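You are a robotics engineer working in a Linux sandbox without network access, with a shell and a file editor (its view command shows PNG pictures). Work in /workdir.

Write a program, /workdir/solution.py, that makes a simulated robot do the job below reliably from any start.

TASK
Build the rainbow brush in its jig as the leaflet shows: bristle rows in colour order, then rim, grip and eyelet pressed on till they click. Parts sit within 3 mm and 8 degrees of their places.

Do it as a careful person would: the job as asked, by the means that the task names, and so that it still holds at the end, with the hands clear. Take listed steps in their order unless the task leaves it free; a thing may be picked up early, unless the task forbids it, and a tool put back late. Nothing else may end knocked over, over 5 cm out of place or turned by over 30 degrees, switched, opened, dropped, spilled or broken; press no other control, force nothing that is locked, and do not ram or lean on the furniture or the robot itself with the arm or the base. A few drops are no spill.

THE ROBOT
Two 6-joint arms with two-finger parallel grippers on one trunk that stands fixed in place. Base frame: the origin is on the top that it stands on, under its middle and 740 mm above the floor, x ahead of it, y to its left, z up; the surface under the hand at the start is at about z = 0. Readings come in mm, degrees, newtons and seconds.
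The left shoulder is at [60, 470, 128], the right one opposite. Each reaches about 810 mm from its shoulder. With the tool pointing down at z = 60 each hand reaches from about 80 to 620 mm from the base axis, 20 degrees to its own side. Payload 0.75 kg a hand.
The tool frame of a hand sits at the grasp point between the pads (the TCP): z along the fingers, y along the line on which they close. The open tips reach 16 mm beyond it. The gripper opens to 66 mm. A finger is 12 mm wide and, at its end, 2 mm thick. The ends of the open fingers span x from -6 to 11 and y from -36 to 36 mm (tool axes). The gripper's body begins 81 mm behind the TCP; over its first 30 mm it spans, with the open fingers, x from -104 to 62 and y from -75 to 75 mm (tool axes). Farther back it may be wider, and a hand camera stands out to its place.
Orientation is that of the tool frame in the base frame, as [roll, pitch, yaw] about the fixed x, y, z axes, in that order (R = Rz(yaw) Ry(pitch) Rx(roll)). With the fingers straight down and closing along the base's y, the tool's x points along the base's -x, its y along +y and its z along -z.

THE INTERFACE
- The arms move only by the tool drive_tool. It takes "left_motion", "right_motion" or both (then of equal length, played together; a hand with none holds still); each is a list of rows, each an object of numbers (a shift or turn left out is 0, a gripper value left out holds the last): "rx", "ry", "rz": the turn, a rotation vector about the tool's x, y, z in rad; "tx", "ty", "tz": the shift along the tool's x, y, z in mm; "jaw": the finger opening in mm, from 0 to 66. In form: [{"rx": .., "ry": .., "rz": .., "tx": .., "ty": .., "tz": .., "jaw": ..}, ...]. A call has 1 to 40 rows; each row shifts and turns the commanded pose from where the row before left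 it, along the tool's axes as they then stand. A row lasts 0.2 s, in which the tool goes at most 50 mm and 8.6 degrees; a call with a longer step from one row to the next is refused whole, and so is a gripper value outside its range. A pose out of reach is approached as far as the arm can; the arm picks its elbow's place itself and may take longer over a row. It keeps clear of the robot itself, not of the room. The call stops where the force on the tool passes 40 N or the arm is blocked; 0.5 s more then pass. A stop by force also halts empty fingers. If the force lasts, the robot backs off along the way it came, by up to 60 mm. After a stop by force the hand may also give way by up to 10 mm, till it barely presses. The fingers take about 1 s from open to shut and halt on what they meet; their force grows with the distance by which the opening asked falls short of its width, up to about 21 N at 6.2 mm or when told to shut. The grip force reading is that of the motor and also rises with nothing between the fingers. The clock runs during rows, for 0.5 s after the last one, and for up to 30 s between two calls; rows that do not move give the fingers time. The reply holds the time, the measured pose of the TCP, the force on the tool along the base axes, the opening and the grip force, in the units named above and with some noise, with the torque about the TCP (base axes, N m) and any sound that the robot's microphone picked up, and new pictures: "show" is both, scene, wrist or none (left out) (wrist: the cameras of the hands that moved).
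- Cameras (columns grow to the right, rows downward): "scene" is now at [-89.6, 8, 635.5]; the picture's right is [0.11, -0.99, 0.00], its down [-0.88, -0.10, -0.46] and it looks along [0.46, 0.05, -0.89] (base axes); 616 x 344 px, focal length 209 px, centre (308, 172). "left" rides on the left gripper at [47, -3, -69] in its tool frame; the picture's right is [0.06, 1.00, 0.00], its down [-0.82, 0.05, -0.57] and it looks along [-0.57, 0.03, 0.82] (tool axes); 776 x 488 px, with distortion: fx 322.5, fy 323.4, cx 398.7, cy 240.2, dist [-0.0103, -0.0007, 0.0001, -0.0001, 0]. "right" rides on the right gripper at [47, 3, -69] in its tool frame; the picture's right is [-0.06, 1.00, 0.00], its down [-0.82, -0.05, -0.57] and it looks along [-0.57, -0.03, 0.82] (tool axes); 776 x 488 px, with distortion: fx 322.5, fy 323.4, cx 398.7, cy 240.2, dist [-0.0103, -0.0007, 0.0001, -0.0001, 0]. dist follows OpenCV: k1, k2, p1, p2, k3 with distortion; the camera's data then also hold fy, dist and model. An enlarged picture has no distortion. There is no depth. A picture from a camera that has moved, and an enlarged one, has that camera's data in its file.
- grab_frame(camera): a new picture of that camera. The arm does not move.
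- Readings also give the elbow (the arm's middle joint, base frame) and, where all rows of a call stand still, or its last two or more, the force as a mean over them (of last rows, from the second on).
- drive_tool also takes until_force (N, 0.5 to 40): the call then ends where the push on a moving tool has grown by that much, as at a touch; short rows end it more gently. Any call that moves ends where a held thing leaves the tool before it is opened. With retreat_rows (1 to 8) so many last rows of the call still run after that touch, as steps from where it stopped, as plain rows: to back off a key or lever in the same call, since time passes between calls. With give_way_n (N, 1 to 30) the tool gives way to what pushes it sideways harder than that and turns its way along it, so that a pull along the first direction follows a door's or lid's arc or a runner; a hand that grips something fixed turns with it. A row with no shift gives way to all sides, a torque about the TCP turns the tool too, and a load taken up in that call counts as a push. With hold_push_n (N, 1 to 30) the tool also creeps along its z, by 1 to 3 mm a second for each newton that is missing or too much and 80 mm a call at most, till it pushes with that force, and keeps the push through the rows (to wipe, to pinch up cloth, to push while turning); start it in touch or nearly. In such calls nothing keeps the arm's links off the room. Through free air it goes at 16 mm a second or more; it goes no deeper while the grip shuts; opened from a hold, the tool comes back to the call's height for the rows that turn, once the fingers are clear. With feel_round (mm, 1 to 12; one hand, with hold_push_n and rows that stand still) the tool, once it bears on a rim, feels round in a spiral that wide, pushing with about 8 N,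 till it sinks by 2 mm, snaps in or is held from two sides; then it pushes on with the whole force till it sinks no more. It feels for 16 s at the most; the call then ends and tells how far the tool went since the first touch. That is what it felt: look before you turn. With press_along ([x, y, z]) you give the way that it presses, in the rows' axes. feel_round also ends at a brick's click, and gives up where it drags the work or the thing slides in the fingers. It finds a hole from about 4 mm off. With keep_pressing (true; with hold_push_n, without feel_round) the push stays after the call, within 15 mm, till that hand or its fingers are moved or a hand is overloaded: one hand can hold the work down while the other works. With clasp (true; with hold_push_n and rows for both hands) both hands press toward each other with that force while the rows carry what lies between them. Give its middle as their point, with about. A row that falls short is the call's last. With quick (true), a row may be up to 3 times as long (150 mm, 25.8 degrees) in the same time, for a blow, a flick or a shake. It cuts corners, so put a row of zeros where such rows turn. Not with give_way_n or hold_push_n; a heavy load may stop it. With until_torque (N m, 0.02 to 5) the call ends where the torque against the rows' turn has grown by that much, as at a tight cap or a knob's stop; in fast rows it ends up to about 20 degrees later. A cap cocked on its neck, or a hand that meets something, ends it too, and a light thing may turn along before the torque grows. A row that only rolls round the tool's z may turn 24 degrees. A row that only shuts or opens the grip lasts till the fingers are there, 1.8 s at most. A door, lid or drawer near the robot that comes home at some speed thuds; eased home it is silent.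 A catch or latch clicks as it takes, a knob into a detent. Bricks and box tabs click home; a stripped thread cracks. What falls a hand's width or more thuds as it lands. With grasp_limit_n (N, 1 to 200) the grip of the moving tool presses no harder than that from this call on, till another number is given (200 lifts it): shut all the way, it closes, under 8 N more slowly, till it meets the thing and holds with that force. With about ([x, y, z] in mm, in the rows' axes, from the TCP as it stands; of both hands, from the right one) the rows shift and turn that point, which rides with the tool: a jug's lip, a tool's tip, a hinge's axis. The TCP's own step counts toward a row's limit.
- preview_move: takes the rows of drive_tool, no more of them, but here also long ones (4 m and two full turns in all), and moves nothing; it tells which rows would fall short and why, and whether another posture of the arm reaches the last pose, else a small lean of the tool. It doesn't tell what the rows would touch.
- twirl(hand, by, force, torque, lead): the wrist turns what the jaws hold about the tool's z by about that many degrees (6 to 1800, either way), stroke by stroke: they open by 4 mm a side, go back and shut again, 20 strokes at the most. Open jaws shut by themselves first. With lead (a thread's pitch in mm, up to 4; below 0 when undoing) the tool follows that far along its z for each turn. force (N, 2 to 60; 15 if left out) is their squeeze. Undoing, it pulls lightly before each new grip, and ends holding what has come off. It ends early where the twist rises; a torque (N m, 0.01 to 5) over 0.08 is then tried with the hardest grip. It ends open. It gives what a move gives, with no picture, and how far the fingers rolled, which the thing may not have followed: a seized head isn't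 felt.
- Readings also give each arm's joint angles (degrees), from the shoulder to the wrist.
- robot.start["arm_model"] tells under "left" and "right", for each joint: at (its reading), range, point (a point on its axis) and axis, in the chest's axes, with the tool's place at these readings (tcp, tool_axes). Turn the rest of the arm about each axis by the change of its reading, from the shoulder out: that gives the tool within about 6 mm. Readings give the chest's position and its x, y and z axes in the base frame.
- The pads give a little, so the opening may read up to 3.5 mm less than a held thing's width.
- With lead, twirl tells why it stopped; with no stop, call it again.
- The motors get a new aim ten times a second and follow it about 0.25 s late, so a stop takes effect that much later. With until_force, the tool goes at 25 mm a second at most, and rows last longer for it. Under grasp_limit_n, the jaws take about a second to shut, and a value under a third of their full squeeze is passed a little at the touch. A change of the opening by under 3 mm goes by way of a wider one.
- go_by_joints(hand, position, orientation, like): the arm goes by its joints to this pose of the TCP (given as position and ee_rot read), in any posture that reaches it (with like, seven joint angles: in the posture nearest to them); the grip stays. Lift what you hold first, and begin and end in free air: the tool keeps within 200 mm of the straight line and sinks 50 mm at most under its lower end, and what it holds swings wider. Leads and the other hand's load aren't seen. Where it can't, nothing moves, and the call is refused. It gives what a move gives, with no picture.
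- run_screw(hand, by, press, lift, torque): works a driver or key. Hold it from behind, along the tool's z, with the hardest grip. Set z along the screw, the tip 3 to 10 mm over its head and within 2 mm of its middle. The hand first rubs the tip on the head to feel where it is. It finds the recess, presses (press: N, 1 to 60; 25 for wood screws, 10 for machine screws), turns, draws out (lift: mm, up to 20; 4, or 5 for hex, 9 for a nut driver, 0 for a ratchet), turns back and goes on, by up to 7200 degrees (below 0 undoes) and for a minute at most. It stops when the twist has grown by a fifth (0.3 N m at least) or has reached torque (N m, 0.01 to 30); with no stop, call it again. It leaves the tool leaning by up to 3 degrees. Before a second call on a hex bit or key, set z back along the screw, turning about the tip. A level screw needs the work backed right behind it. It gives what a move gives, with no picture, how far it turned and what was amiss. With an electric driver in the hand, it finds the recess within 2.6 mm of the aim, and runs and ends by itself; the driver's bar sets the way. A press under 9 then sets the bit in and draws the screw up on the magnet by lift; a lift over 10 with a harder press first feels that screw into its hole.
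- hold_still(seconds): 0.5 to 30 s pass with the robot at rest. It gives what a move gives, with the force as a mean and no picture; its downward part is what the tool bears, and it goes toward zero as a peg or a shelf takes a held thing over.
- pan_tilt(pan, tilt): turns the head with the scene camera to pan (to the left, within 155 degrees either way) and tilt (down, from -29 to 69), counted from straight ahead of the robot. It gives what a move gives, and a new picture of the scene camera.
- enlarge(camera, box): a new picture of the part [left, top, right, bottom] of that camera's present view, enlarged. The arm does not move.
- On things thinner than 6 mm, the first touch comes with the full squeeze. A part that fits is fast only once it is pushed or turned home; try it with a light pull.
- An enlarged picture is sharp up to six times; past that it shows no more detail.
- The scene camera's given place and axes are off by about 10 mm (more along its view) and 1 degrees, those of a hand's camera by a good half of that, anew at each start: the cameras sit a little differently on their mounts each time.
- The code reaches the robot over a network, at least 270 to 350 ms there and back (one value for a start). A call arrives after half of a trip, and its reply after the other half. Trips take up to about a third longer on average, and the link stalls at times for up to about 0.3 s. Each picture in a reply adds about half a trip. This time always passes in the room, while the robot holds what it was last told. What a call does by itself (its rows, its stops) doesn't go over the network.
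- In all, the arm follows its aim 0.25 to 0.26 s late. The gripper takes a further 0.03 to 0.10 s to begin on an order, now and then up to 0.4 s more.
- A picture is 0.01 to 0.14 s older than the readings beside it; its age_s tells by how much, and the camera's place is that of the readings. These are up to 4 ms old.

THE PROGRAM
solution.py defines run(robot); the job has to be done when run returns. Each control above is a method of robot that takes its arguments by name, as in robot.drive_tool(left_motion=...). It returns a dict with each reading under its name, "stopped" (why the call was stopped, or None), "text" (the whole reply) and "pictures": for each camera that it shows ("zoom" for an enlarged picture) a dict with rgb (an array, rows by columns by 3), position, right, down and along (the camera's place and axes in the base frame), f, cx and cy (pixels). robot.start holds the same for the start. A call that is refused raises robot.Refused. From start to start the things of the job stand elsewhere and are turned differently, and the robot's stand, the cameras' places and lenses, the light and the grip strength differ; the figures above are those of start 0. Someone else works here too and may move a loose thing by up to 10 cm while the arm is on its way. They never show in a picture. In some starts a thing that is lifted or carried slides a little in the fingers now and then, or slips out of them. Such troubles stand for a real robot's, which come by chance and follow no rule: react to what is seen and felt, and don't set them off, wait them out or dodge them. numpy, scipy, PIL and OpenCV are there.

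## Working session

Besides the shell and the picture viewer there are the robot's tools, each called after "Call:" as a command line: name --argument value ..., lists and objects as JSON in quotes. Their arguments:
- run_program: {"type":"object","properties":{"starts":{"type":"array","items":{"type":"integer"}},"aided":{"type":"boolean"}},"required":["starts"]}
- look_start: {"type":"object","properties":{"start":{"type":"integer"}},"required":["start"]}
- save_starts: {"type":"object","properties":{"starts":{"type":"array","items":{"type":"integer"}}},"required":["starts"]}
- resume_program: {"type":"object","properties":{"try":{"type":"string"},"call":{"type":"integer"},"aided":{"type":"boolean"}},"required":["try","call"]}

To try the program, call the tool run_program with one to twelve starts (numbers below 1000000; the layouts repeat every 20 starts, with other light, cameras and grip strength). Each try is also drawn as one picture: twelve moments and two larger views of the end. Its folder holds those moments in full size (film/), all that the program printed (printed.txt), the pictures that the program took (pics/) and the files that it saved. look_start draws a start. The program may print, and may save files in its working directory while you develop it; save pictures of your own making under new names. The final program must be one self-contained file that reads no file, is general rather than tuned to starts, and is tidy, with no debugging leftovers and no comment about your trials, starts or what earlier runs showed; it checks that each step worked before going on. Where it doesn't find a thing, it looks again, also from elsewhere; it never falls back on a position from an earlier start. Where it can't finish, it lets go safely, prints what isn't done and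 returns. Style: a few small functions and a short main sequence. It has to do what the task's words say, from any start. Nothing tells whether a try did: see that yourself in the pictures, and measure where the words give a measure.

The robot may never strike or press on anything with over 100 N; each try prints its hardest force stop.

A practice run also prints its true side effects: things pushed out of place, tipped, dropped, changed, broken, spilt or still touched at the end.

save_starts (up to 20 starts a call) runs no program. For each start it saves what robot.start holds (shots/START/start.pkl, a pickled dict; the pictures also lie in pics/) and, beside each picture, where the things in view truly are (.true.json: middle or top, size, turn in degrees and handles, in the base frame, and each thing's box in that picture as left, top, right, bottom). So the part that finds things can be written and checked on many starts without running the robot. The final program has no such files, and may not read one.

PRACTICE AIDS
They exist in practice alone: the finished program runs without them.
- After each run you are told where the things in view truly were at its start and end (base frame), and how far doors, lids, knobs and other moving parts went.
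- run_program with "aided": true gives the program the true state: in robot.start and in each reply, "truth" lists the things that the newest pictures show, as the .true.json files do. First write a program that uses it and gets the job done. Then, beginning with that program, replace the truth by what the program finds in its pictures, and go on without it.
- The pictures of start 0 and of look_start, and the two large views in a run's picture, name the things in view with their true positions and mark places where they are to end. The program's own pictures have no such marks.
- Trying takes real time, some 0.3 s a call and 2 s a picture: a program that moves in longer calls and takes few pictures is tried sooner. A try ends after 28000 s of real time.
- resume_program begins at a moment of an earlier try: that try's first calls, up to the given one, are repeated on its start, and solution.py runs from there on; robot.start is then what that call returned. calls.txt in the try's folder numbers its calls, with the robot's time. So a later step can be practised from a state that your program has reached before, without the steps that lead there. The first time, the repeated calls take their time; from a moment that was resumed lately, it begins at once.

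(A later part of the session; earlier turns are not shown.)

```bash
cd /workdir; wc -l src/*.py; cat src/g_work.py
```

```text
   55 src/a_geom.py
   93 src/b_shapes.py
  337 src/c_vision.py
  311 src/d_arm.py
  127 src/e_parts.py
  188 src/f_bench.py
  462 src/g_work.py
 1573 total

# ------------------------------------------------------------------ finding and taking a part

RIGHTING = -38, -33     # the leans of the hand with which a lying part is taken so as to stand it up


def leads(part, bench):
    """Points where a part may be: the last known one, then those of a new survey, then what the hand cameras see."""
    def ranked(found):
        return [point for point, _ in sorted(found, key=lambda f: 0.25 * bench.visits(f[0]) - f[1])]

    yield from ranked(bench.leads.pop(part, []))[:1]
    bench.survey()
    yield from ranked(bench.leads.pop(part))[:3]
    for x, y in ((500, 330), (250, 330), (250, 100), (500, 100), (30, 160), (-60, 330)):
        for arm in bench.arms:
            bench.call(arm)
            frame = bench.frame_for(arm)
            for view in islice(arm.views_of(np.array([x, y * np.sign(SHOULDERS[arm.side][1]), 0]), 280, 222), 1):
                fits = sightings(bench.view_for(part, bench.prepare(view, frame), frame), part)
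                found = [(apply(inv(frame), T[:3, 3]), score) for T, score in fits]
                yield from ranked(f for f in found if f[1] > 0.2 + 0.25 * bench.visits(f[0]))[:2]


def arms_for(part, point, bench):
    """The arms that may get to a point: first the one for which the part was put there, then one that can fit it."""
    def rank(arm):
        distance = bench.distance(arm, point)
        return arm is not taker, distance > FAR or not fitting_ways(arm, part), distance

    taker, bench.taker = bench.taker, None
    return sorted((arm for arm in bench.arms if bench.distance(arm, point) < FAR + 50), key=rank)


def find(arm, part, point, bench):
    """Looks for a part at a point, from up to two sides. Gives its shape, upright or lying, and its pose; or None."""
    frame = bench.frame_for(arm)
    point = apply(frame, point)
    for view in islice(arm.views_of(point, 190, max(100, 0.85 * part.size.max() + 50)), 2):
        view, fits = bench.view_for(part, bench.prepare(view, frame), frame), []
        dump(view, part, point, arm)  # DEBUG
        for fit, doubt in ((fit_standing, 0), (fit_askew, 0.12)):
            for shape in [part] + part.lying:
                if not fits or best(fits)[1] < 0.75:
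                    place, share = fit(view, shape, point)
                    fits.append(((shape, place), share - doubt - 0.12 * (shape is not part and part is EYELET)))
        print("  find", ncall(), ['%d %.2f' % (s.topple, sh) for (s, p), sh in fits], tv(best(fits)[0][1]), "tilt %.0f" % tilt_of(best(fits)[0][1]), tr(part.name))  # DEBUG
        if best(fits)[1] > 0.45:
            return best(fits)[0]
    return None


def see_standing(arm, shape, guess):
    """The pose of a part that stands close under the hand."""
    view, fits = arm.look(), [(guess, 0)]
    mark_tape(view)
    mark_glare(view, arm.jig)
    guesses = [inv(view.camera) @ guess @ flat(0, 0, yaw) for yaw in sorted(range(-16, 17, 4), key=abs)]
    if tilt_of(guess) < 0.5:
        T, share = shape.fit(view, guesses, 60, (5, 5, 3, 0.5, 2 if shape.topple else 0.5, 5))
        fits.append((level(view.camera @ T), share))
    if best(fits)[1] < 0.7:
        T, share = shape.fit(view, [T @ pose(turn=tilt) for tilt in TILTS for T in guesses[:3]], 60, (5,) * 6)
        fits.append((view.camera @ T, share - 0.12 * (len(fits) > 1)))
    if best(fits)[1] < 0.55:
        raise Trouble("the %s is not where it was" % shape.name)
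    return best(fits)[0]


def pick(arm, shape, place, grasp, width):
    """Takes a part from above it."""
    for _ in range(4):
        place = see_standing(arm, shape, place)
        off = apply(inv(place), arm.where()[:3, 3]) - grasp[:3, 3]
        if norm(off[:2]) < 2.5 and off[2] < 24 and norm(turn_of(inv(place @ grasp) @ arm.where())) < 3:
            break
        arm.move(place @ raised(grasp, 18))
    arm.grip(width + 14)
    arm.sink_to(place @ grasp)
    held = inv(arm.where()) @ place
    arm.grip(0)
    print("  shut", ncall(), "width %.1f" % width, arm.value("opening"), tv(held @ grasp))  # DEBUG
    if not -5 < arm.value("opening") - width < 3:
        raise Trouble("the fingers have missed the " + shape.name)
    arm.part, arm.held = shape, pose((0, -(held @ grasp)[1, 3], 0)) @ held


def take(arm, bench, shape, place, lean, hold):
    """Takes a part in a given way. Tells whether the arm could get there."""
    grasp = shape.grasp(lean, hold)
    places = sorted((place @ flat(0, 0, turn) for turn in shape.turns), key=lambda T: abs(joints(arm.side, T @ grasp)[5]))
    places = [T for T in places if bench.is_bare(apply(inv(bench.frame_for(arm)) @ T @ grasp, HAND_BODY))]
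    chosen = arm.try_going([T @ raised(grasp, 24) for T in places], below=28)
    if chosen is not None:
        arm.missed.append((lean, hold))
        pick(arm, shape, places[chosen], grasp, hold[3])
        arm.missed = []
    return chosen is not None


def fouling(arm, T, width):
    """How deep the open fingers would reach into the jig or the brush at a pose, in steps of 4 mm."""
    x, y, z = apply(inv(level(arm.jig)) @ T, np.vstack(finger_solids(width + 14, 10))).T
    return max(0, np.max(jig_height(x, y) - z)) // 4


def moving_ways(shape):
    """The ways to take a part that is only to be moved. One that lies is best taken from its top, so as to stand it up."""
    righting = [(lean, shape.holds[0]) for lean in RIGHTING if shape.topple]
    ways = [(lean, hold) for lean in (0, 12, -12, 24, -24, 34, -34) for hold in shape.holds]
    return righting + sorted(ways, key=lambda way: 0 < shape.topple < 85 and way[1][2] % 180)


# ------------------------------------------------------------------ carrying a part

def see_held(arm, view, shape):
    """Measures how the part sits in the fingers, where it may have slid. Tells whether it is seen there."""
    T, share = shape.fit(view, [inv(arm.mount) @ arm.held], 16, (3, 3, 3, 3, 3, 3))
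    if share < 0.65:
        guesses = [inv(arm.mount) @ pose((0, 0, dz), (0, turn, 0)) @ arm.held for turn in range(-40, 41, 10) for dz in (-3, 1, 6)]
        T, share = best([(T, share), shape.fit(view, guesses, 50, (5, 5, 5, 4, 8, 4))])
    if share > 0.5:
        sideways = (arm.mount @ T - arm.held)[1, 3]     # the fingers allow little of that: more is a miscounted bristle
        arm.held = pose((0, -sideways * (abs(sideways) > 3), 0)) @ arm.mount @ T
    return share > 0.5


def carry(arm, places):
    """Carries the held part above the brush's height to the first of the poses that it can get to, and tells which."""
    x, _, z = apply(arm.held, np.vstack(arm.part.solids)).T
    height = 56 + max(0, np.max(z + 0.3 * abs(x)))
    return arm.try_going([T @ inv(arm.held) for T in places], height, 10)


def let_go(arm):
    arm.move(arm.where())
    arm.grip(arm.value("opening") + 14)
    arm.part = arm.held = None
    arm.rise(30)


def stances(arm):
    """Poses in which the held part may be put down at the origin, with the shape that it then rests in; upright first."""
    shape = arm.part
    turns = [((0, rest.topple + short - shape.topple, 0), rest) for rest in [shape.upright] + shape.upright.lying
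             for short in range(0, 30 if shape.endwise else 15, 5)
             if rest.topple + short <= shape.topple and (rest.endwise == shape.endwise or not rest.topple)]
    for turn, rest in turns + [(turn_of(DOWN @ arm.held), shape)]:
        T = pose((0, 0, -apply(pose(turn=turn), np.vstack(shape.solids))[:, 2].min()), turn)
        if apply(T @ inv(arm.held), HAND_BODY)[:, 2].min() > 15:
            yield T, rest


def bare_places(arm, bench, stance, rest):
    """Places on the table that suit this arm for putting its part down, each with an arm that can take it further."""
    lands = level(stance @ arm.part.rest @ inv(rest.rest))
    takers = [(other, lands @ rest.grasp(lean, rest.holds[0])) for other in bench.arms[::-1]
              for lean in ({RIGHTING[0]} if rest.topple else {lean for _, lean in fitting_ways(other, rest)})]
    sizes = 2 * abs(apply(stance, np.vstack(arm.part.solids))).max(0)
    x, y = (np.linspace(-size / 2 - 8, size / 2 + 8, int(size / 15) + 3) for size in sizes[:2])
    footprint, hand = np.array(np.meshgrid(x, y, 0)).reshape(3, -1).T, stance @ inv(arm.held)
    here, found = apply(inv(bench.frame_for(arm)), arm.where()[:3, 3]), []
    for spot in np.mgrid[-20:520:20, -520:521:20, :1].reshape(3, -1).T:
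        if 170 < bench.distance(arm, spot) < FAR and norm(spot) > 80 and bench.is_bare(spot[None]):
            way = norm(spot - here) + 1.5 * norm(spot - bench.jig[:3, 3]) + 300 * bench.visits(spot, 40)
            for T in (flat(*spot[:2], yaw) for yaw in range(0, 360, 30)):
                if bench.is_bare(apply(T, footprint)) and (ease := bench.ease(arm, T @ hand)):
                    taker, both = best([(None, 0)] + [(other, min(ease, bench.ease(other, T @ grasp))) for other, grasp in takers])
                    found.append((T, taker, way - 400 * np.sqrt(both) - 600 * (both > 0) - 20 * ease))
    return [place[:2] for place in sorted(found, key=lambda place: place[2])[:30]]


def set_down(arm, bench):
    """Puts the held part on a bare spot, upright if the arm can."""
    shape, frame = arm.part, bench.frame_for(arm)
    for stance, rest in stances(arm):
        places = bare_places(arm, bench, stance, rest)
        chosen = carry(arm, [raised(frame @ T @ stance, 10) for T, _ in places])
        if chosen is not None:
            place, bench.taker = places[chosen]
            see_held(arm, arm.look(), shape)
            arm.move(raised(frame @ place @ stance, -1) @ inv(arm.held), 4)
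            let_go(arm)
            bench.leads[shape.upright] = [(place[:3, 3], 1)]
            print("  set down", ncall(), arm.side, bench.taker and bench.taker.side, tv(place), tv(stance @ shape.rest)[4], tr(shape.name))  # DEBUG
            return
    raise Trouble("there is no place to put the %s down" % shape.name)


# ------------------------------------------------------------------ fitting a part

def entering(part, home, offset, tilt=1):
    """The pose of a part whose leading point lies at this offset from the mouth of its seat."""
    return home @ pose(part.lead + (0, 0, part.depth) + offset, part.tilt * tilt) @ pose(-part.lead)


def fitting_ways(arm, part):
    """The (home, lean) pairs with which this arm can fit the part, best first."""
    ways = []
    for lean in part.leans:
        for turn in (0,) if part in ROWS else part.turns:
            home, grasp = part.home @ flat(0, 0, turn), part.grasp(lean, part.holds[0])
            poses = [arm.jig @ home @ grasp] + [entering(part, arm.jig @ home, (0, 0, dz)) @ grasp for dz in (0, 28)]
            if all(arm.reaches(T) for T in poses):
                ways.append((abs(joints(arm.side, poses[0])[5]) // 60, len(ways), home, lean))
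    return [way[2:] for way in sorted(ways)]


def see_jig(arm, view, fitted):
    """Where the jig is; where the arm has last seen it, if the picture shows too little of it."""
    view = view.without([(arm.jig @ part.home, part.solids[part in ROWS:]) for part in fitted], 5)
    fits, below = [(arm.jig, 0.45)], apply(inv(arm.jig), arm.where()[:3, 3]) * (1, 1, 0) + (0, 0, 22)
    for dx, reach in ((0, 0), (0, 30), (-3.5, 0), (3.5, 0)):
        if best(fits)[1] < 0.75:
            T, share = fit_jig(view, inv(view.camera) @ arm.jig @ pose((dx, 0, 0)), reach, (3, 3, 3, 2, 2, 2))
            fits.append((view.camera @ T, share - 0.025 * norm(apply(view.camera @ T - arm.jig, below))))
    return best(fits)[0]


def clicked(arm):
    return max(arm.heard.rfind("snap"), arm.heard.rfind("click")) > arm.heard.rfind("pop")


def press(arm, T, forces):
    """Presses down at a pose, harder and harder, till there is a click."""
    for force in forces:
        if not clicked(arm):
            arm.follow([T], [np.array([0, 0, -force])])
            print("  press", force, tv(inv(T) @ arm.where())[:3], arm.value("force"), arm.heard)  # DEBUG


def in_seat(part, off):
    """Whether a part that is so far off its home sits in its seat. One that has yet to click may stand proud and aslant."""
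    aside, height, tilt = (3 + part.size[0] / 60, 5 + part.depth, 20) if part.span else (5, 5, 10)
    return norm(off[:2, 3]) < aside and abs(off[2, 3]) < height and tilt_of(off) < tilt


class Fitting:
    """The way of the held part into its seat."""

    def __init__(self, arm, home, fitted):
        self.arm, self.part, self.home, self.fitted = arm, arm.part, home, fitted

    def hand(self, offset, dz, tilt=1):
        return entering(self.part, self.arm.jig @ self.home, offset + np.array([0, 0, dz]), tilt) @ inv(self.arm.held)

    def off(self):
        return inv(self.arm.jig @ self.home) @ self.arm.where() @ self.arm.held

    def lead(self):
        """Where the leading point is, from the mouth of the seat."""
        return apply(self.off(), self.part.lead) - self.part.lead - (0, 0, self.part.depth)

    def look(self, shape):
        view = self.arm.look()
        if not see_held(self.arm, view, shape):
            raise Trouble("the %s is not in the fingers as it should be" % shape.name)
        view.hide(inv(self.arm.mount) @ self.arm.held, shape.solids)
        self.arm.jig = see_jig(self.arm, view, self.fitted)

    def line_up(self, slack):
        self.look(self.part)
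        if inv(self.arm.held)[2, 3] < min(self.part.depth - 2, self.part.height - 3.5):
            raise Trouble("the %s sits too deep in the fingers" % self.part.name)
        for dz in (6, 4, 4, 4):
            self.arm.move(self.hand(slack, dz), 6)
            if norm((self.arm.where() - self.hand(slack, dz))[:2, 3]) > 5:
                print("  resync", ncall(), (self.arm.where() - self.hand(slack, dz))[:3, 3])  # DEBUG
                self.arm.swing(self.hand(slack, dz))
            self.look(self.part)
            print("  hover", ncall(), self.lead() - slack, "held", tv(DOWN @ self.arm.held))  # DEBUG
            if norm((self.lead() - slack)[:2]) < 1.5:
                break

    def tilt_in(self, slack):
        """Sets the leading edge into the seat, pushes it to the wall, and levels the part on the way down.

        Tells how deep that edge has been."""
        arm, push, steps = self.arm, -1.8 * (self.arm.jig @ self.home)[:3, :3] @ np.sign(slack), np.linspace(0, 1, 5)[1:]
        arm.move(self.hand(slack, -1.5), 3)
        if self.lead()[2] > -0.7:
            print("  shallow", self.lead())  # DEBUG
            arm.move(self.hand(slack, -1.5), 3, trim=arm.lag)
        print("  dip", self.lead(), arm.value("force"), tr(self.part.name))  # DEBUG
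        arm.follow([self.hand(slack / 2, -2.5), self.hand(0, -3), self.hand(0, -4)], [push / 1.8, push, push])
        print("  push", self.lead(), arm.value("force"), tr(self.part.name))  # DEBUG
        depth = -self.lead()[2]
        arm.follow([self.hand(0, -4 - (self.part.depth - 3) * s, 1 - s) for s in steps], [push * (1 - s * s) for s in steps])
        print("  level", self.lead(), arm.value("force"), arm.heard, tr(self.part.name, "brush body"))  # DEBUG
        return max(depth, -self.lead()[2])

    def attempt(self, slack):
        """Tells whether the part has gone into its seat."""
        arm, part = self.arm, self.part
        self.line_up(slack)
        if self.tilt_in(slack) > 1 and part.span:
            press(arm, self.hand(0, -part.depth, 0), (4, 8) if part is EYELET else (5, 10, 15))
        if clicked(arm):
            return True
        self.look(part.seated())
        print("  seen", self.lead(), tv(self.off()), tr(part.name))  # DEBUG
        return in_seat(part, self.off()) and self.off()[2, 3] < 0.72 * part.depth

    def do(self):
        if carry(self.arm, [entering(self.part, self.arm.jig @ self.home, self.part.slack + (0, 0, 26))]) is None:
            raise Trouble("there is no free path to the seat of the " + self.part.name)
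        for scale in (1, 1.6, 0.4, 1):
            if self.attempt(scale * self.part.slack):
                return let_go(self.arm)
            print("  MISS", self.part.name, ncall())  # DEBUG
            self.arm.move(self.arm.where())
            self.arm.rise(14 - self.lead()[2], step=5)
        raise Trouble("the %s does not go into its seat" % self.part.name)


def seen_seated(view, jig, part):
    """Whether the picture shows a part in its seat."""
    shape, home = part.seated(), inv(view.camera) @ jig @ part.home
    T, share = shape.fit(view, [home], 16, (2, 2, 2, 2, 2, 2))
    colour = likeness(view, part)[view.mask(T, shape.solids) > view.hidden]
    print("  home?", ncall(), "%.2f %.2f" % (share, colour.sum() / max(1, len(colour))), tv(inv(home) @ T), tr(part.name, "brush body"))  # DEBUG
    return share > 0.5 and in_seat(part, inv(home) @ T) and (part is EYELET or colour.mean() > 0.2)


def press_on_top(arm, part, home):
    """Presses a part that sits in its seat home with the fingertips."""
    tops = [arm.jig @ home @ pose((0, 0, part.size[2]), (0, lean, 0)) @ DOWN for lean in (0, 8, 16, 24)]
    top = tops[arm.go([raised(T, 12) for T in tops], 0, 12, jaw=part.span)]
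    arm.sink_to(raised(top, 2))
    press(arm, top, (5, 10, 15, 20, 25))
    arm.move(arm.where())
    arm.rise(26)


def finish(arm, part, home, fitted):
    """Tells whether a part that has just been let go is home. One that has yet to click is pressed on."""
    if clicked(arm):
        return True
    arm.grip(66)
    view = arm.look()
    seated = seen_seated(view, see_jig(arm, view, fitted + [part]), part)
    if seated and part.span:
        print("  PRESS ON TOP", part.name, ncall())  # DEBUG
        press_on_top(arm, part, home)
        return clicked(arm)
    return seated


def check_rows(bench):
    """Looks along the slots to see which rows are in them. Of one that the rim covers, nothing new is known."""
    arm = next(arm for arm in bench.arms[::-1] if arm.measured)
    bench.call(arm)
    arm.go([arm.facing(apply(arm.jig, (HEAD, 0, 30)), yaw_of(arm.jig) + side * turn, 150, lean)
            for turn in (90, 105, 75, 125, 55) for lean in (0, -12, 12) for side in (-1, 1)], jaw=66)
    view = arm.look()
    view.hidden |= grown((likeness(view, RIM) > 0.5).astype(np.uint8), 3)
    jig = see_jig(arm, view, bench.fitted)
    covered = [row for row in bench.fitted if view.hidden[view.mask(inv(view.camera) @ jig @ row.home, row.solids) > 0].mean() > 0.25]
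    before = len(bench.fitted)  # DEBUG
    bench.fitted = [row for row in ROWS if row in covered or seen_seated(view, jig, row)]
    if len(bench.fitted) != before: print("  TROUBLE rows out", [p.name for p in bench.loose()])  # DEBUG


# ------------------------------------------------------------------ the job

def fetch(part, bench):
    """Finds a part and takes it. Gives the arm, and the home for the part as it is held, if that arm can fit it so."""
    for point in leads(part, bench):
        bench.visited.append(point)
        for arm in arms_for(part, point, bench):
            bench.call(arm)
            found = find(arm, part, point, bench)
            if found is None:
                continue
            shape, place = found
            ways = [(lean, part.holds[0], home) for home, lean in fitting_ways(arm, part)[:6] if shape is part]
            ways += [(lean, hold, None) for lean, hold in moving_ways(shape)]
            ways.sort(key=lambda way: arm.missed.count(way[:2]) + fouling(arm, place @ shape.grasp(*way[:2]), way[1][3]))
            for lean, hold, home in ways:
                if home is None or arm.can_be_at(arm.jig @ home @ part.grasp(lean, hold)):
                    if take(arm, bench, shape, place, lean, hold):
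                        return arm, home
    raise Trouble("the %s is not found where an arm can take it" % part.name)


def advance(part, bench):
    """Fits a part, or else moves it to where it can be taken better."""
    arm, home = fetch(part, bench)
    if home is None:
        return set_down(arm, bench)
    Fitting(arm, home, bench.fitted).do()
    if not finish(arm, part, home, bench.fitted):
        bench.leads[part] = [(apply(bench.jig @ part.home, (0, 0, part.depth / 2)), 1)]
        raise Trouble("the %s is not home" % part.name)
    bench.tick_off(part)


def make_safe(bench):
    """Gets the hands free and into the clear."""
    for arm in bench.arms:
        if arm.part:
            arm.send([{}] * 3)
        if arm.part and arm.value("opening") > 3 and not clicked(arm):
            arm.rise(15)
            set_down(arm, bench)
        elif arm.part or arm.stopped or arm.where()[2, 3] < 45:
            let_go(arm)


def build(bench):
    """Fits the parts in their order. The rows are looked over after any trouble, and before the rim locks them in."""
    goes, unsure = Counter(), False
    while bench.loose():
        part = bench.loose()[0]
        if not goes[part]: print("==", part.name, ncall()); ckpt(part.name.split()[0 if part in ROWS else 1], b=bench)  # DEBUG
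        goes[part] += 1
        if goes[part] > 12:
            raise Trouble("the %s could not be fitted" % part.name)
        if goes[part] == 7 or not any(fitting_ways(arm, part) for arm in bench.arms):
            part.leans += (16, 24)
        try:
            make_safe(bench)
            if any(map(clicked, bench.arms)):
                bench.tick_off(part)
                continue
            if unsure and bench.fitted and RIM not in bench.fitted:
                check_rows(bench)
            part, unsure = bench.loose()[0], False
            advance(part, bench)
            unsure = part in ROWS and bench.loose()[0] is RIM
        except Exception as trouble:
            print("Trying the %s again: %s" % (part.name, trouble))
            print("  TROUBLE", ncall(), tr(part.name)); odd(trouble)  # DEBUG
            unsure = True


def give_up_parts(bench):
    """Lowers what is still held till it touches, and lets it go."""
    for arm in bench.arms:
        if arm.part:
            arm.send([{"tz": 5}] * int(np.clip(arm.where()[2, 3] / 5, 1, 40)), until_force=8)
            let_go(arm)


def attempt(bench, *steps):
    """Takes the steps one after the other, up to the first that fails."""
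    try:
        for step in steps:
            step(bench)
    except Exception as trouble:
        print("Stopped:", trouble)
        odd(trouble)  # DEBUG


def run(robot):
    bench = Bench(robot)
    attempt(bench, Bench.set_up, build)
    attempt(bench, make_safe)
    attempt(bench, give_up_parts, Bench.park)
    missing = [part.name for part in bench.loose()]
    print("Not fitted: " + ", ".join(missing) if missing else "The brush is built.")
    say("fitted", len(bench.fitted), "calls", ncall())  # DEBUG
```

```bash
cd /workdir; cat src/d_arm.py src/f_bench.py
```

```text
# ------------------------------------------------------------------ the arms

SHOULDERS = {"left": np.array([60, 470, 128.]), "right": np.array([60, -470, 128.])}
JOINT_AXES = np.eye(3)[[2, 1, 1, 2, 1, 2]]
LINKS = ((0, 0, 0), (0, 0, 0), (60, 0, 300), (0, 0, 300), (0, 0, 0), (0, 0, 0))
LIMITS = np.array([(-165, -95, 41, -70, 15, -168), (165, 67, 170, 70, 120, 168)])
FRICTION = np.array([0.29, 0.7, 0.55, 0.12, 0.1, 0.22])     # degrees by which a turning joint trails its aim
STIFFNESS = np.array([43, 265, 227, 10.4, 37, 10.4])        # N m per radian
TIPS = pose((0, 0, 16))                 # the fingertips in the tool frame
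HAND = 216                              # from the wrist to the fingertips
FAR = 640                               # the greatest distance from a shoulder at which a part is handled well
DOWN = pose(turn=(180, 0, 0))
HAND_BODY = np.array([(x, y, z) for x in np.linspace(-104, 62, 7) for y in np.linspace(-75, 75, 7) for z in (-97, -130, -160)]
                     + [(x, y, -250) for x in (-40, 40) for y in (-40, 40)])
HAND_POINTS = np.vstack([HAND_BODY, *finger_solids(40, 60)])
MAST = np.array([(-0.45 * max(0, z - 130), 0, z) for z in range(0, 460, 20)])   # the axis of the head's mast
ROUTES = [(0, 180)] + [(radius, front) for front in (180, 80, 70) for radius in (400, 320, 240)]     # straight, then detours


class Trouble(Exception):
    """A step has not worked."""


def forward(side, q):
    """The pose of the fingertips at the joint angles q."""
    T = pose(SHOULDERS[side])
    for link, axis, angle in zip(LINKS, JOINT_AXES, q):
        T = T @ pose(link, axis * angle)
    return T @ pose((0, 0, HAND))


def joints(side, T):
    """The joint angles for a pose of the fingertips; the arm is stretched towards one out of reach."""
    x, y, z = T[:3, 3] - HAND * T[:3, 2] - SHOULDERS[side]
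    upper, crank = np.hypot(60, 300), np.arctan2(60, 300)
    bend = np.arccos(np.clip((x * x + y * y + z * z - upper ** 2 - 300 ** 2) / (600 * upper), -1, 1))
    lift = np.arctan2(np.hypot(x, y), z) - np.arctan2(300 * np.sin(bend), upper + 300 * np.cos(bend)) - crank
    waist, lift, elbow = np.degrees([np.arctan2(y, x), lift, bend + crank])
    M = inv(flat(0, 0, waist) @ pose(turn=(0, lift + elbow, 0))) @ T
    wrist = np.degrees([np.arctan2(M[1, 2], M[0, 2]), np.arccos(M[2, 2]), np.arctan2(M[2, 1], -M[2, 0])])
    return np.r_[waist, lift, elbow, wrist]


def sag(q):
    """How far gravity bends the joints from their aims."""
    upper, fore, hand = np.sin(np.radians([q[1] + 11.3, q[1] + q[2], q[1] + q[2] + q[4]]))
    return np.array([0, 1.1 * upper + 0.56 * fore + 0.18 * hand, 0.56 * fore + 0.13 * hand, 0, 0.2 * hand, 0])


def strain(side, q, force):
    """How far the aims must lie beyond the joints for the fingertips to push with this force."""
    levers = np.array([forward(side, q + step)[:3, 3] - forward(side, q)[:3, 3] for step in np.eye(6)]) / np.radians(1000)
    return np.degrees(levers @ force / STIFFNESS)


def from_mast(T):
    """How far the body of a hand stays from the mast's axis; all that is clear of it counts the same."""
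    return min(50, norm(apply(T, HAND_BODY)[:, None] - MAST, axis=2).min())


def sweep(side, A, B):
    """Poses from A to B along which the joints turn evenly and the height changes evenly, with a soft start and stop."""
    a, b = joints(side, A), joints(side, B)

    def at(share):
        T = forward(side, a + (b - a) * share)
        return raised(T, A[2, 3] + (B[2, 3] - A[2, 3]) * share - T[2, 3])

    steps = [inv(at(k / 6)) @ at((k + 1) / 6) for k in range(6)]
    n = int(6 * max(max(norm(S[:3, 3]) / 28, norm(turn_of(S)) / 6.5) for S in steps)) + 4
    speed = np.minimum(3, np.minimum(np.arange(n) + 1, n - np.arange(n)))
    return [at(share) for share in np.cumsum(speed) / speed.sum()]


def row_between(A, B):
    """The row of drive_tool that leads from one pose of the fingertips to another, and the pose that it leads to."""
    step = TIPS @ inv(A) @ B @ inv(TIPS)
    shift, turn = step[:3, 3].round(1), np.radians(turn_of(step)).round(4)
    row = dict(zip(("tx", "ty", "tz", "rx", "ry", "rz"), np.r_[shift, turn].tolist()))
    return row, A @ inv(TIPS) @ pose(shift, np.degrees(turn)) @ TIPS


class Arm:
    """One arm. Its poses are those of the fingertips, corrected by what its camera has measured."""

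    def __init__(self, robot, side):
        self.robot, self.side, self.reply = robot, side, robot.start
        self.read_mount = inv(self.reading()) @ View(robot.start["pictures"][side]).camera
        self.mount = self.read_mount    # the camera, seen from the fingertips
        self.offsets = np.zeros(6)      # true joint angles less their readings
        self.balance = 1                # white balance of the camera
        self.measured = False           # whether these three have been found
        self.aim = None                 # the pose last commanded
        self.stopped = False            # whether a stop has left that pose unsure
        self.lag = 0                    # by how much the joints have fallen short of the last move
        self.jig = None                 # the jig, as this arm has seen it
        self.leaflet = None             # seen from the jig
        self.part = self.held = None    # what the fingers hold, and its pose seen from their tips
        self.missed = []                # the ways of taking a part that have failed since one last worked
        self.heard = ""                 # the sounds since the last part was fitted

    def value(self, name):
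        return self.reply[self.side + "_" + name]

    def reading(self):
        turn = Rotation.from_euler("xyz", self.value("ee_rot"), degrees=True).as_rotvec(degrees=True)
        return pose(self.value("position"), turn) @ TIPS

    def corrected(self, reading):
        return forward(self.side, joints(self.side, reading) + self.offsets)

    def where(self):
        return self.corrected(self.reading())

    def solids(self):
        """The room that the arm takes up, at the most."""
        T, cube = self.where(), block(130, 130, 130, 1) - (0, 0, 65)
        ends = SHOULDERS[self.side], self.value("elbow"), apply(T, (0, 0, -HAND)), T[:3, 3]
        return [np.vstack([a + cube, b + cube]) for a, b in zip(ends, ends[1:])] + [apply(T, HAND_BODY)]

    def aim_for(self, T, lead=0):
        q = joints(self.side, T) - self.offsets
        return forward(self.side, q - sag(q) + lead)

    def room(self, T):
        """How far the hand stays from the leaflet, and its body from the table and the brush."""
        x, y, height = apply(inv(level(self.jig)) @ T, HAND_BODY).T
        u, v, z = abs(apply(inv(level(self.jig) @ self.leaflet) @ T, HAND_POINTS)).T
        return min(np.max([u - 210, 0.94 * (v - 96 * (1 - z / 265)), z - 265], 0).min(),
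                   np.min(height + 5 - 40 * (abs(x) < 130) * (abs(y) < 45)))

    def spare(self, T):
        """How many degrees are left to the nearest end of a joint."""
        q = joints(self.side, T) - self.offsets
        return np.min([q - LIMITS[0], LIMITS[1] - q])

    def reaches(self, T):
        return self.spare(T) > 0 and self.room(T) > 15

    def ease(self, T):
        """How well the arm gets to a pose, from 0 (not or barely) to 4 (with plenty of room all round)."""
        body, shoulder = apply(T, HAND_BODY)[:, :2], SHOULDERS[self.side][:2]
        forearm = np.linspace(shoulder, apply(T, (0, 0, -HAND))[:2], 30)
        gaps = self.room(T) - 10, norm(body, axis=1).min() - 15, norm(forearm, axis=1).min() - 55, norm(body - shoulder, axis=1).min() - 50
        return int(np.clip(min(2 * self.spare(T), *gaps) / 10, 0, 4))

    def aims_along(self, poses, forces=None, trim=0):
        """Aims for a path, with each joint ahead of it by its friction and by the force to push with."""
        aims, last = [], joints(self.side, self.where())
        for k, T in enumerate(poses):
            q = joints(self.side, T)
            lead = FRICTION * np.clip((q - last) / 0.05, -1, 1) + trim
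            aims.append(self.aim_for(T, lead if forces is None else lead + strain(self.side, q, forces[k])))
            last = q
        return aims

    def preview(self, poses):
        rows, aim = [], self.aim
        for goal in self.aims_along(poses)[::len(poses) // -40][::-1]:
            row, aim = row_between(aim, goal)
            rows.append(row)
        return self.robot.preview_move(**{self.side + "_motion": rows})["text"]

    def can_be_at(self, T):
        if not self.reaches(T):
            return False
        verdict = self.preview([T])
        return "fall short" not in verdict or "another posture of the arm reaches" in verdict

    def way_in(self, T, radius, front):
        """Stops that lead from a pose to this distance from the shoulder; from beyond the mast, by way of this bearing."""
        shoulder, stops = pose(SHOULDERS[self.side]), [T]
        x, y, _ = (T - shoulder)[:3, 3]
        bearing = np.degrees(np.arctan2(y, x))
        if np.hypot(x, y) > 440 and abs(bearing) > front:
            stops.append(shoulder @ flat(0, 0, front * np.sign(bearing) - bearing) @ inv(shoulder) @ T)
        out = (stops[-1] - shoulder)[:3, 3] * (1, 1, 0)
        return stops + [pose(out * (radius / norm(out) - 1)) @ stops[-1]]

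    def paths(self, goal, height):
        """Paths to a pose that keep off the leaflet: up to the given height, across, and down. Those by the mast come last."""
        for by_mast, (radius, front) in product((False, True), ROUTES):
            start = self.where()
            A, B = (raised(T, max(0, height - T[2, 3])) for T in (start, goal))
            stops = self.way_in(A, radius, front) + self.way_in(B, radius, front)[::-1] if radius else [A, B]
            if front == 180 or len(stops) > 4:
                path = between(start, A, 15) + sum((sweep(self.side, *leg) for leg in zip(stops, stops[1:])), [])
                path += between(B, goal, 12)
                close = min(map(from_mast, path)) < min(map(from_mast, (start, A, B, goal))) - 10
                if close == by_mast and min(map(self.room, path)) > min(14, self.room(start) - 2):
                    yield path

    def try_going(self, goals, height=65, below=0, **options):
        """Goes to the first of the poses to which there is a free path. Tells which that is, or gives None."""
        for k, goal in enumerate(goals):
            further = [pose((x, y, -below)) @ goal for x, y in ((0, 0), (3, 0), (0, 3), (-3, 0), (0, -3)) if below]
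            for path in self.paths(goal, height) if self.reaches(goal) and self.can_be_at(raised(goal, -below)) else ():
                if "fall short" in self.preview(path + further):
                    continue
                try:
                    self.follow(path, **options)
                    return k
                except Trouble:
                    if self.reply["stopped"]:
                        raise
                    self.swing(self.where())
        return None

    def go(self, goals, *ways, **options):
        k = self.try_going(goals, *ways, **options)
        if k is None:
            raise Trouble("there is no free path for the %s arm" % self.side)
        return k

    def swing(self, T):
        """Goes by the joints, through free air. After this the commanded pose is known exactly."""
        aim = self.aim_for(T)
        tool = aim @ inv(TIPS)
        self.reply = self.robot.go_by_joints(
            hand=self.side, position=tool[:3, 3].tolist(), like=self.value("joint angles"),
            orientation=Rotation.from_matrix(tool[:3, :3]).as_euler("xyz", degrees=True).tolist())
        self.heard += self.reply.get("heard") or ""
        self.stopped = bool(self.reply["stopped"])
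        self.aim = self.aim_for(self.where()) if self.stopped else aim

    def send(self, rows, **options):
        """One call of drive_tool. Tells what has cut it short, if anything has."""
        self.reply = self.robot.drive_tool(**{self.side + "_motion": rows}, **options)
        self.heard += self.reply.get("heard") or ""
        hitch = self.reply["stopped"] or ("out of reach" if "out of reach" in self.reply["text"] else None)
        if hitch or options:
            self.aim, self.stopped = self.aim_for(self.where()), True
        return hitch

    def drive(self, aims, jaw=None):
        """Commands one row for each of these poses."""
        rows = []
        for goal in aims:
            for aim in between(self.aim, goal, 45, 8.3):
                row, self.aim = row_between(self.aim, aim)
                rows.append(row)
        if jaw is not None:
            rows[0]["jaw"] = float(jaw)
        for k in range(0, len(rows), 40):
            if hitch := self.send(rows[k:k + 40]):
                raise Trouble("the %s arm was %s" % (self.side, hitch))

    def follow(self, poses, forces=None, trim=0, jaw=None):
        aims = self.aims_along(poses, forces, trim)
        self.drive(aims + aims[-1:] * 2, jaw)
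        self.lag = trim + joints(self.side, poses[-1]) - joints(self.side, self.where())
        if norm((self.where() - poses[-1])[:3, 3]) > 15 and not self.stopped:
            self.stopped = True
            raise Trouble("the %s arm does not get where it is sent" % self.side)

    def move(self, T, step=10, **options):
        self.follow(between(self.where(), T, step, 4), **options)

    def sink_to(self, T):
        """Goes down to a pose in steps, each of which makes up for the lag of the one before."""
        self.move(raised(T, 5), 6)
        self.move(T, 3, trim=self.lag)
        if norm((self.where() - T)[:3, 3]) > 2.5:
            print("  resink", (self.where() - T)[:3, 3])  # DEBUG
            self.move(T, 3, trim=self.lag)

    def rise(self, dz, step=10):
        goal = raised(self.where(), dz)
        try:
            self.move(goal, step)
        except Trouble:
            if self.reply["stopped"] or self.spare(goal) > 0:
                raise
            self.move(forward(self.side, np.clip(joints(self.side, goal), *LIMITS + self.offsets)), step)
        if self.stopped:
            self.swing(self.where())

    def grip(self, opening):
        self.drive([self.aim], np.clip(opening, 0, 66))

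    def park(self):
        out = np.sign(SHOULDERS[self.side][1])
        parked = flat(233, 570 * out, 180 + 30 * out, 300) @ DOWN
        if self.aim is None:
            self.swing(parked)
        elif norm((self.where() - parked)[:3, 3]) > 40 and self.try_going([parked], 75) is None:
            self.go([parked], 160)

    def look(self, box=(104, 0, 676, 360)):
        """An enlarged picture of the hand camera, with the fingers marked as hiding things."""
        view = View(self.robot.enlarge(camera=self.side, box=list(box))["pictures"]["zoom"], self.balance)
        view.reading = view.camera @ inv(self.read_mount)
        view.camera = self.corrected(view.reading) @ self.mount
        view.hide(inv(self.mount), finger_solids(self.value("opening"), 60))
        return view

    def facing(self, point, yaw, distance, lean=0):
        """The pose from which the camera looks at a point."""
        T = flat(0, 0, yaw) @ DOWN @ pose(turn=(0, lean, 0))
        return pose(point - apply(T @ self.mount, (0, -0.15 * distance, distance))) @ T

    def views_of(self, point, distance, size):
        """Pictures of a place on the table, each from another side and so many pixels wide of it."""
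        top = max(0, 192 - int(size))
        ahead = joints(self.side, pose(point) @ DOWN)[0] + 180
        for rolls in ((0, 40, -40), (80, 120, 155), (-80, -120, -155)):
            poses = [self.facing(point, ahead + roll, distance + more, lean)
                     for more, lean in ((0, 0), (0, -20), (30, 15)) for roll in rolls]
            if self.try_going([T for T in poses if from_mast(T) > 40], jaw=66) is not None:
                yield self.look((388 - int(1.59 * size), top, 388 + int(1.59 * size), top + 2 * int(size)))

# ------------------------------------------------------------------ measuring an arm against the jig

def solve_arm(arm, sights, mount, mount_spread):
    """Finds the joint offsets, the camera's mount and the jig's place that agree best with all sights of the jig."""
    def model(x):
        return mount @ pose(x[6:9], x[9:12]), arm.jig @ flat(*x[12:])

    def misses(x):
        camera, jig = model(x)
        out = [x / np.r_[1, 1, 1, 3, 3, 3, [mount_spread] * 3, 0.5, 0.5, 0.5, 20, 20, 3]]
        for q, T in sights:
            E, centre = inv(jig) @ forward(arm.side, q + x[:6]) @ camera @ T, apply(inv(T), (0, 0, 150))
            out += [(apply(E, centre) - centre) / 0.6, turn_of(E) / 0.25]
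        return np.concatenate(out)

    x = least_squares(misses, np.zeros(15), loss="soft_l1").x
    arm.offsets, (arm.mount, arm.jig) = x[:6], model(x)
    arm.residual = abs(misses(x)[15:]).max()  # DEBUG


def jig_viewpoints(arm, used):
    """Poses from which the arm sees the jig, those most unlike the used ones first."""
    poses = [arm.facing(apply(arm.jig, (x, 0, 22)), yaw, distance, lean) for x in (-70, -10, 54)
             for yaw in range(90, 271, 20) for distance in (160, 190) for lean in (-25, 0, 12)]
    poses = [T for T in poses if T[2, 3] > 70 and arm.reaches(T) and arm.room(T) > 45 and from_mast(T) > 40]
    if not poses:
        return []
    angles = np.array([joints(arm.side, T) for T in poses + used]) * (2, 1, 1, 2, 2, 0.4)
    new, old = angles[:len(poses)], angles[len(poses):]
    rank = -norm(new[:, None] - old, axis=2).min(1) if used else norm(new - new.mean(0), axis=1)
    return [poses[k] for k in np.argsort(rank)]


def calibrate(arm):
    views, sights, used, gains = [], [], [], []
    while len(sights) < 5:
        if len(views) == 12:
            raise Trouble("the %s camera does not find the jig" % arm.side)
        poses = jig_viewpoints(arm, used)
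        used.append(poses[arm.go(poses, 100, jaw=66)])
        views.append(arm.look())
        T, share = fit_jig(views[-1], inv(views[-1].camera) @ arm.jig, 60 if len(sights) > 2 else 150, (20, 20, 20, 5, 5, 5))
        if share > 0.65:
            sights.append((joints(arm.side, views[-1].reading), T))
            gains.append(white_balance(views[-1], T))
            solve_arm(arm, sights, arm.read_mount, 5)
    views[0].grey, views[0].hidden[:] = np.max([view.grey for view in views], 0), 0
    fingers, share = fit_fingers(views[0], inv(arm.read_mount), arm.value("opening"))
    solve_arm(arm, sights, inv(fingers) if share > 0.6 else arm.mount, 0.2)
    arm.balance, arm.measured = np.median(gains, 0), True
    print("cal", arm.side, len(views), "res %.1f" % arm.residual, arm.offsets)  # DEBUG


# ------------------------------------------------------------------ the table

class Bench:
    """The two arms, and what the head's camera has told about the table."""

    def __init__(self, robot):
        self.robot, self.arms = robot, [Arm(robot, side) for side in SHOULDERS]
        self.eye, self.balance = None, 1        # the head's camera: its corrected pose and its white balance
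        self.jig = self.leaflet = None
        self.clutter = True                     # the cells of MAP that are not known to be bare
        self.leads = {}                         # for each loose part, the points where it may be, with their scores
        self.visited = []                       # the points where the present part has been looked for
        self.taker = None                       # the arm for which that part has just been put down
        self.fitted = []

    def park(self, but=None):
        for arm in self.arms:
            if arm is not but:
                arm.park()

    def call(self, arm):
        """Gets an arm ready for work and the other one out of its way."""
        self.park(but=arm)
        self.scan()
        if not arm.measured:
            calibrate(arm)
            for other in self.arms:
                other.jig = other.jig if other.measured else arm.jig
        arm.swing(arm.where())

    def loose(self):
        return [part for part in PARTS if part not in self.fitted]

    def visits(self, point, radius=15):
        return sum(norm((point - other)[:2]) < radius for other in self.visited)

    def tick_off(self, part):
        """Notes a part as fitted. What was seen where it stood was no other part."""
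        self.fitted.append(part)
        self.leads = {other: [lead for lead in found if not self.visits(lead[0])] for other, found in self.leads.items()}
        self.visited = []
        for arm in self.arms:
            arm.heard, arm.missed = "", []

    def frame_for(self, arm):
        """Leads from the head's idea of the table to that of an arm."""
        return level(arm.jig) @ inv(self.jig)

    def distance(self, arm, point):
        return norm((apply(self.frame_for(arm), point) - SHOULDERS[arm.side])[:2])

    def overview(self):
        """A sharp picture of all that the head sees, put together from nine enlarged ones."""
        tiles = [self.robot.enlarge(camera="scene", box=[u, v, u + 206, v + 115])["pictures"]["zoom"]
                 for v in (0, 114, 228) for u in (0, 205, 410)]
        first = tiles[0]
        rgb = np.zeros(np.multiply(first["rgb"].shape, (3, 3, 1)), np.uint8)
        for tile in tiles:
            k = first["f"] / tile["f"]
            place = np.array([[k, 0, first["cx"] - k * tile["cx"]], [0, k, first["cy"] - k * tile["cy"]]])
            cv2.warpAffine(np.array(tile["rgb"], np.uint8), place, rgb.shape[1::-1], rgb, borderMode=cv2.BORDER_TRANSPARENT)
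        return dict(first, rgb=rgb)

    def set_up(self):
        """Finds the jig, the leaflet and the parts."""
        self.park()
        for pan, tilt in ((0, 64), (20, 60), (-20, 60), (0, 52)):
            frame = View(self.robot.pan_tilt(pan=pan, tilt=tilt)["pictures"]["scene"])
            picture = self.overview()
            view = View(picture)
            rough = inv(view.camera) @ find_pale(frame, jig_plan, range(-180, 0, 5))
            T, share = best(fit_jig(view, rough @ flat(0, 0, turn), 24, (20, 20, 20, 1, 1, 3)) for turn in (0, 180))
            if share > 0.6:
                break
        else:
            raise Trouble("the brush is not seen in its jig")
        self.jig = flat(*on_plane(view, inv(view.camera), view.project(T[:3, 3]), 0)[:2], yaw_of(view.camera @ T))
        self.balance = white_balance(view, T)
        self.eye = frame.camera = self.jig @ inv(T)
        self.leaflet = find_pale(frame, leaflet_plan, range(-130, -50, 2))
        for arm in self.arms:
            arm.jig, arm.leaflet = self.jig, inv(self.jig) @ self.leaflet
        self.survey(picture)

    def scan(self):
        """Notes where the table is bare. What the arms hide stays as it was last seen."""
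        view = View(self.robot.grab_frame(camera="scene")["pictures"]["scene"])
        view.camera = self.eye
        for arm in self.arms:
            view.hide(inv(self.eye), arm.solids(), 1)
        self.clutter = np.where(from_above(view, view.hidden), self.clutter, clutter(view))

    def prepare(self, view, frame):
        """Readies a picture for the search for loose parts."""
        mark_tape(view)
        mark_glare(view, frame @ self.jig)
        view.hide(inv(view.camera) @ frame @ self.leaflet, [LEAFLET_BLOCK], 8)
        return view

    def view_for(self, part, view, frame):
        """The picture less the fitted parts that are of much the same colour as this one."""
        return view.without([(frame @ self.jig @ other.home, other.solids) for other in self.fitted if abs(other.hue - part.hue) < 20], 3)

    def survey(self, picture=None):
        """Finds out anew where the loose parts may be."""
        self.park()
        view = View(picture or self.overview(), self.balance)
        view.camera = self.eye
        self.prepare(view, np.eye(4))
        for part in sorted(self.loose(), key=lambda part: -part.size.max()):
            fits = sightings(self.view_for(part, view, np.eye(4)), part)
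            self.leads[part] = [(T[:3, 3] * (1, 1, 0), score) for T, score in fits]
            if fits and fits[0][1] > 0.3 and part is not ROWS[2]:
                view.hide(inv(view.camera) @ fits[0][0], part.solids, 2)
        print("survey", ncall(), {p.name[:5]: (self.leads[p][0][0][:2].round().tolist(), len(self.leads[p])) if self.leads[p] else None for p in PARTS if p not in self.fitted})  # DEBUG

    def is_bare(self, points):
        """Whether the table is bare under those of the points that are low enough to meet a part."""
        low = points[points[:, 2] < 36]
        return not pixel(self.clutter, (low[:, :2] - MAP[:2, 2]) / MAP[0, 0]).any()

    def ease(self, arm, T):
        """How well an arm gets to a pose that is given as the head sees the table."""
        fit = self.distance(arm, T[:3, 3]) < FAR and self.is_bare(apply(T, HAND_BODY))
        return arm.ease(self.frame_for(arm) @ T) if fit else 0


def sightings(view, part):
    """Poses at which the part may stand, each with its score; the likeliest first."""
    fits = []
    for misfit, point in patches(view, part)[:10]:
        T, share = fit_standing(view, part, point, 14)
        fits.append((T if share > 0.3 else pose(point), share - 0.2 * misfit))
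    return sorted(fits, key=lambda fit: -fit[1])
```

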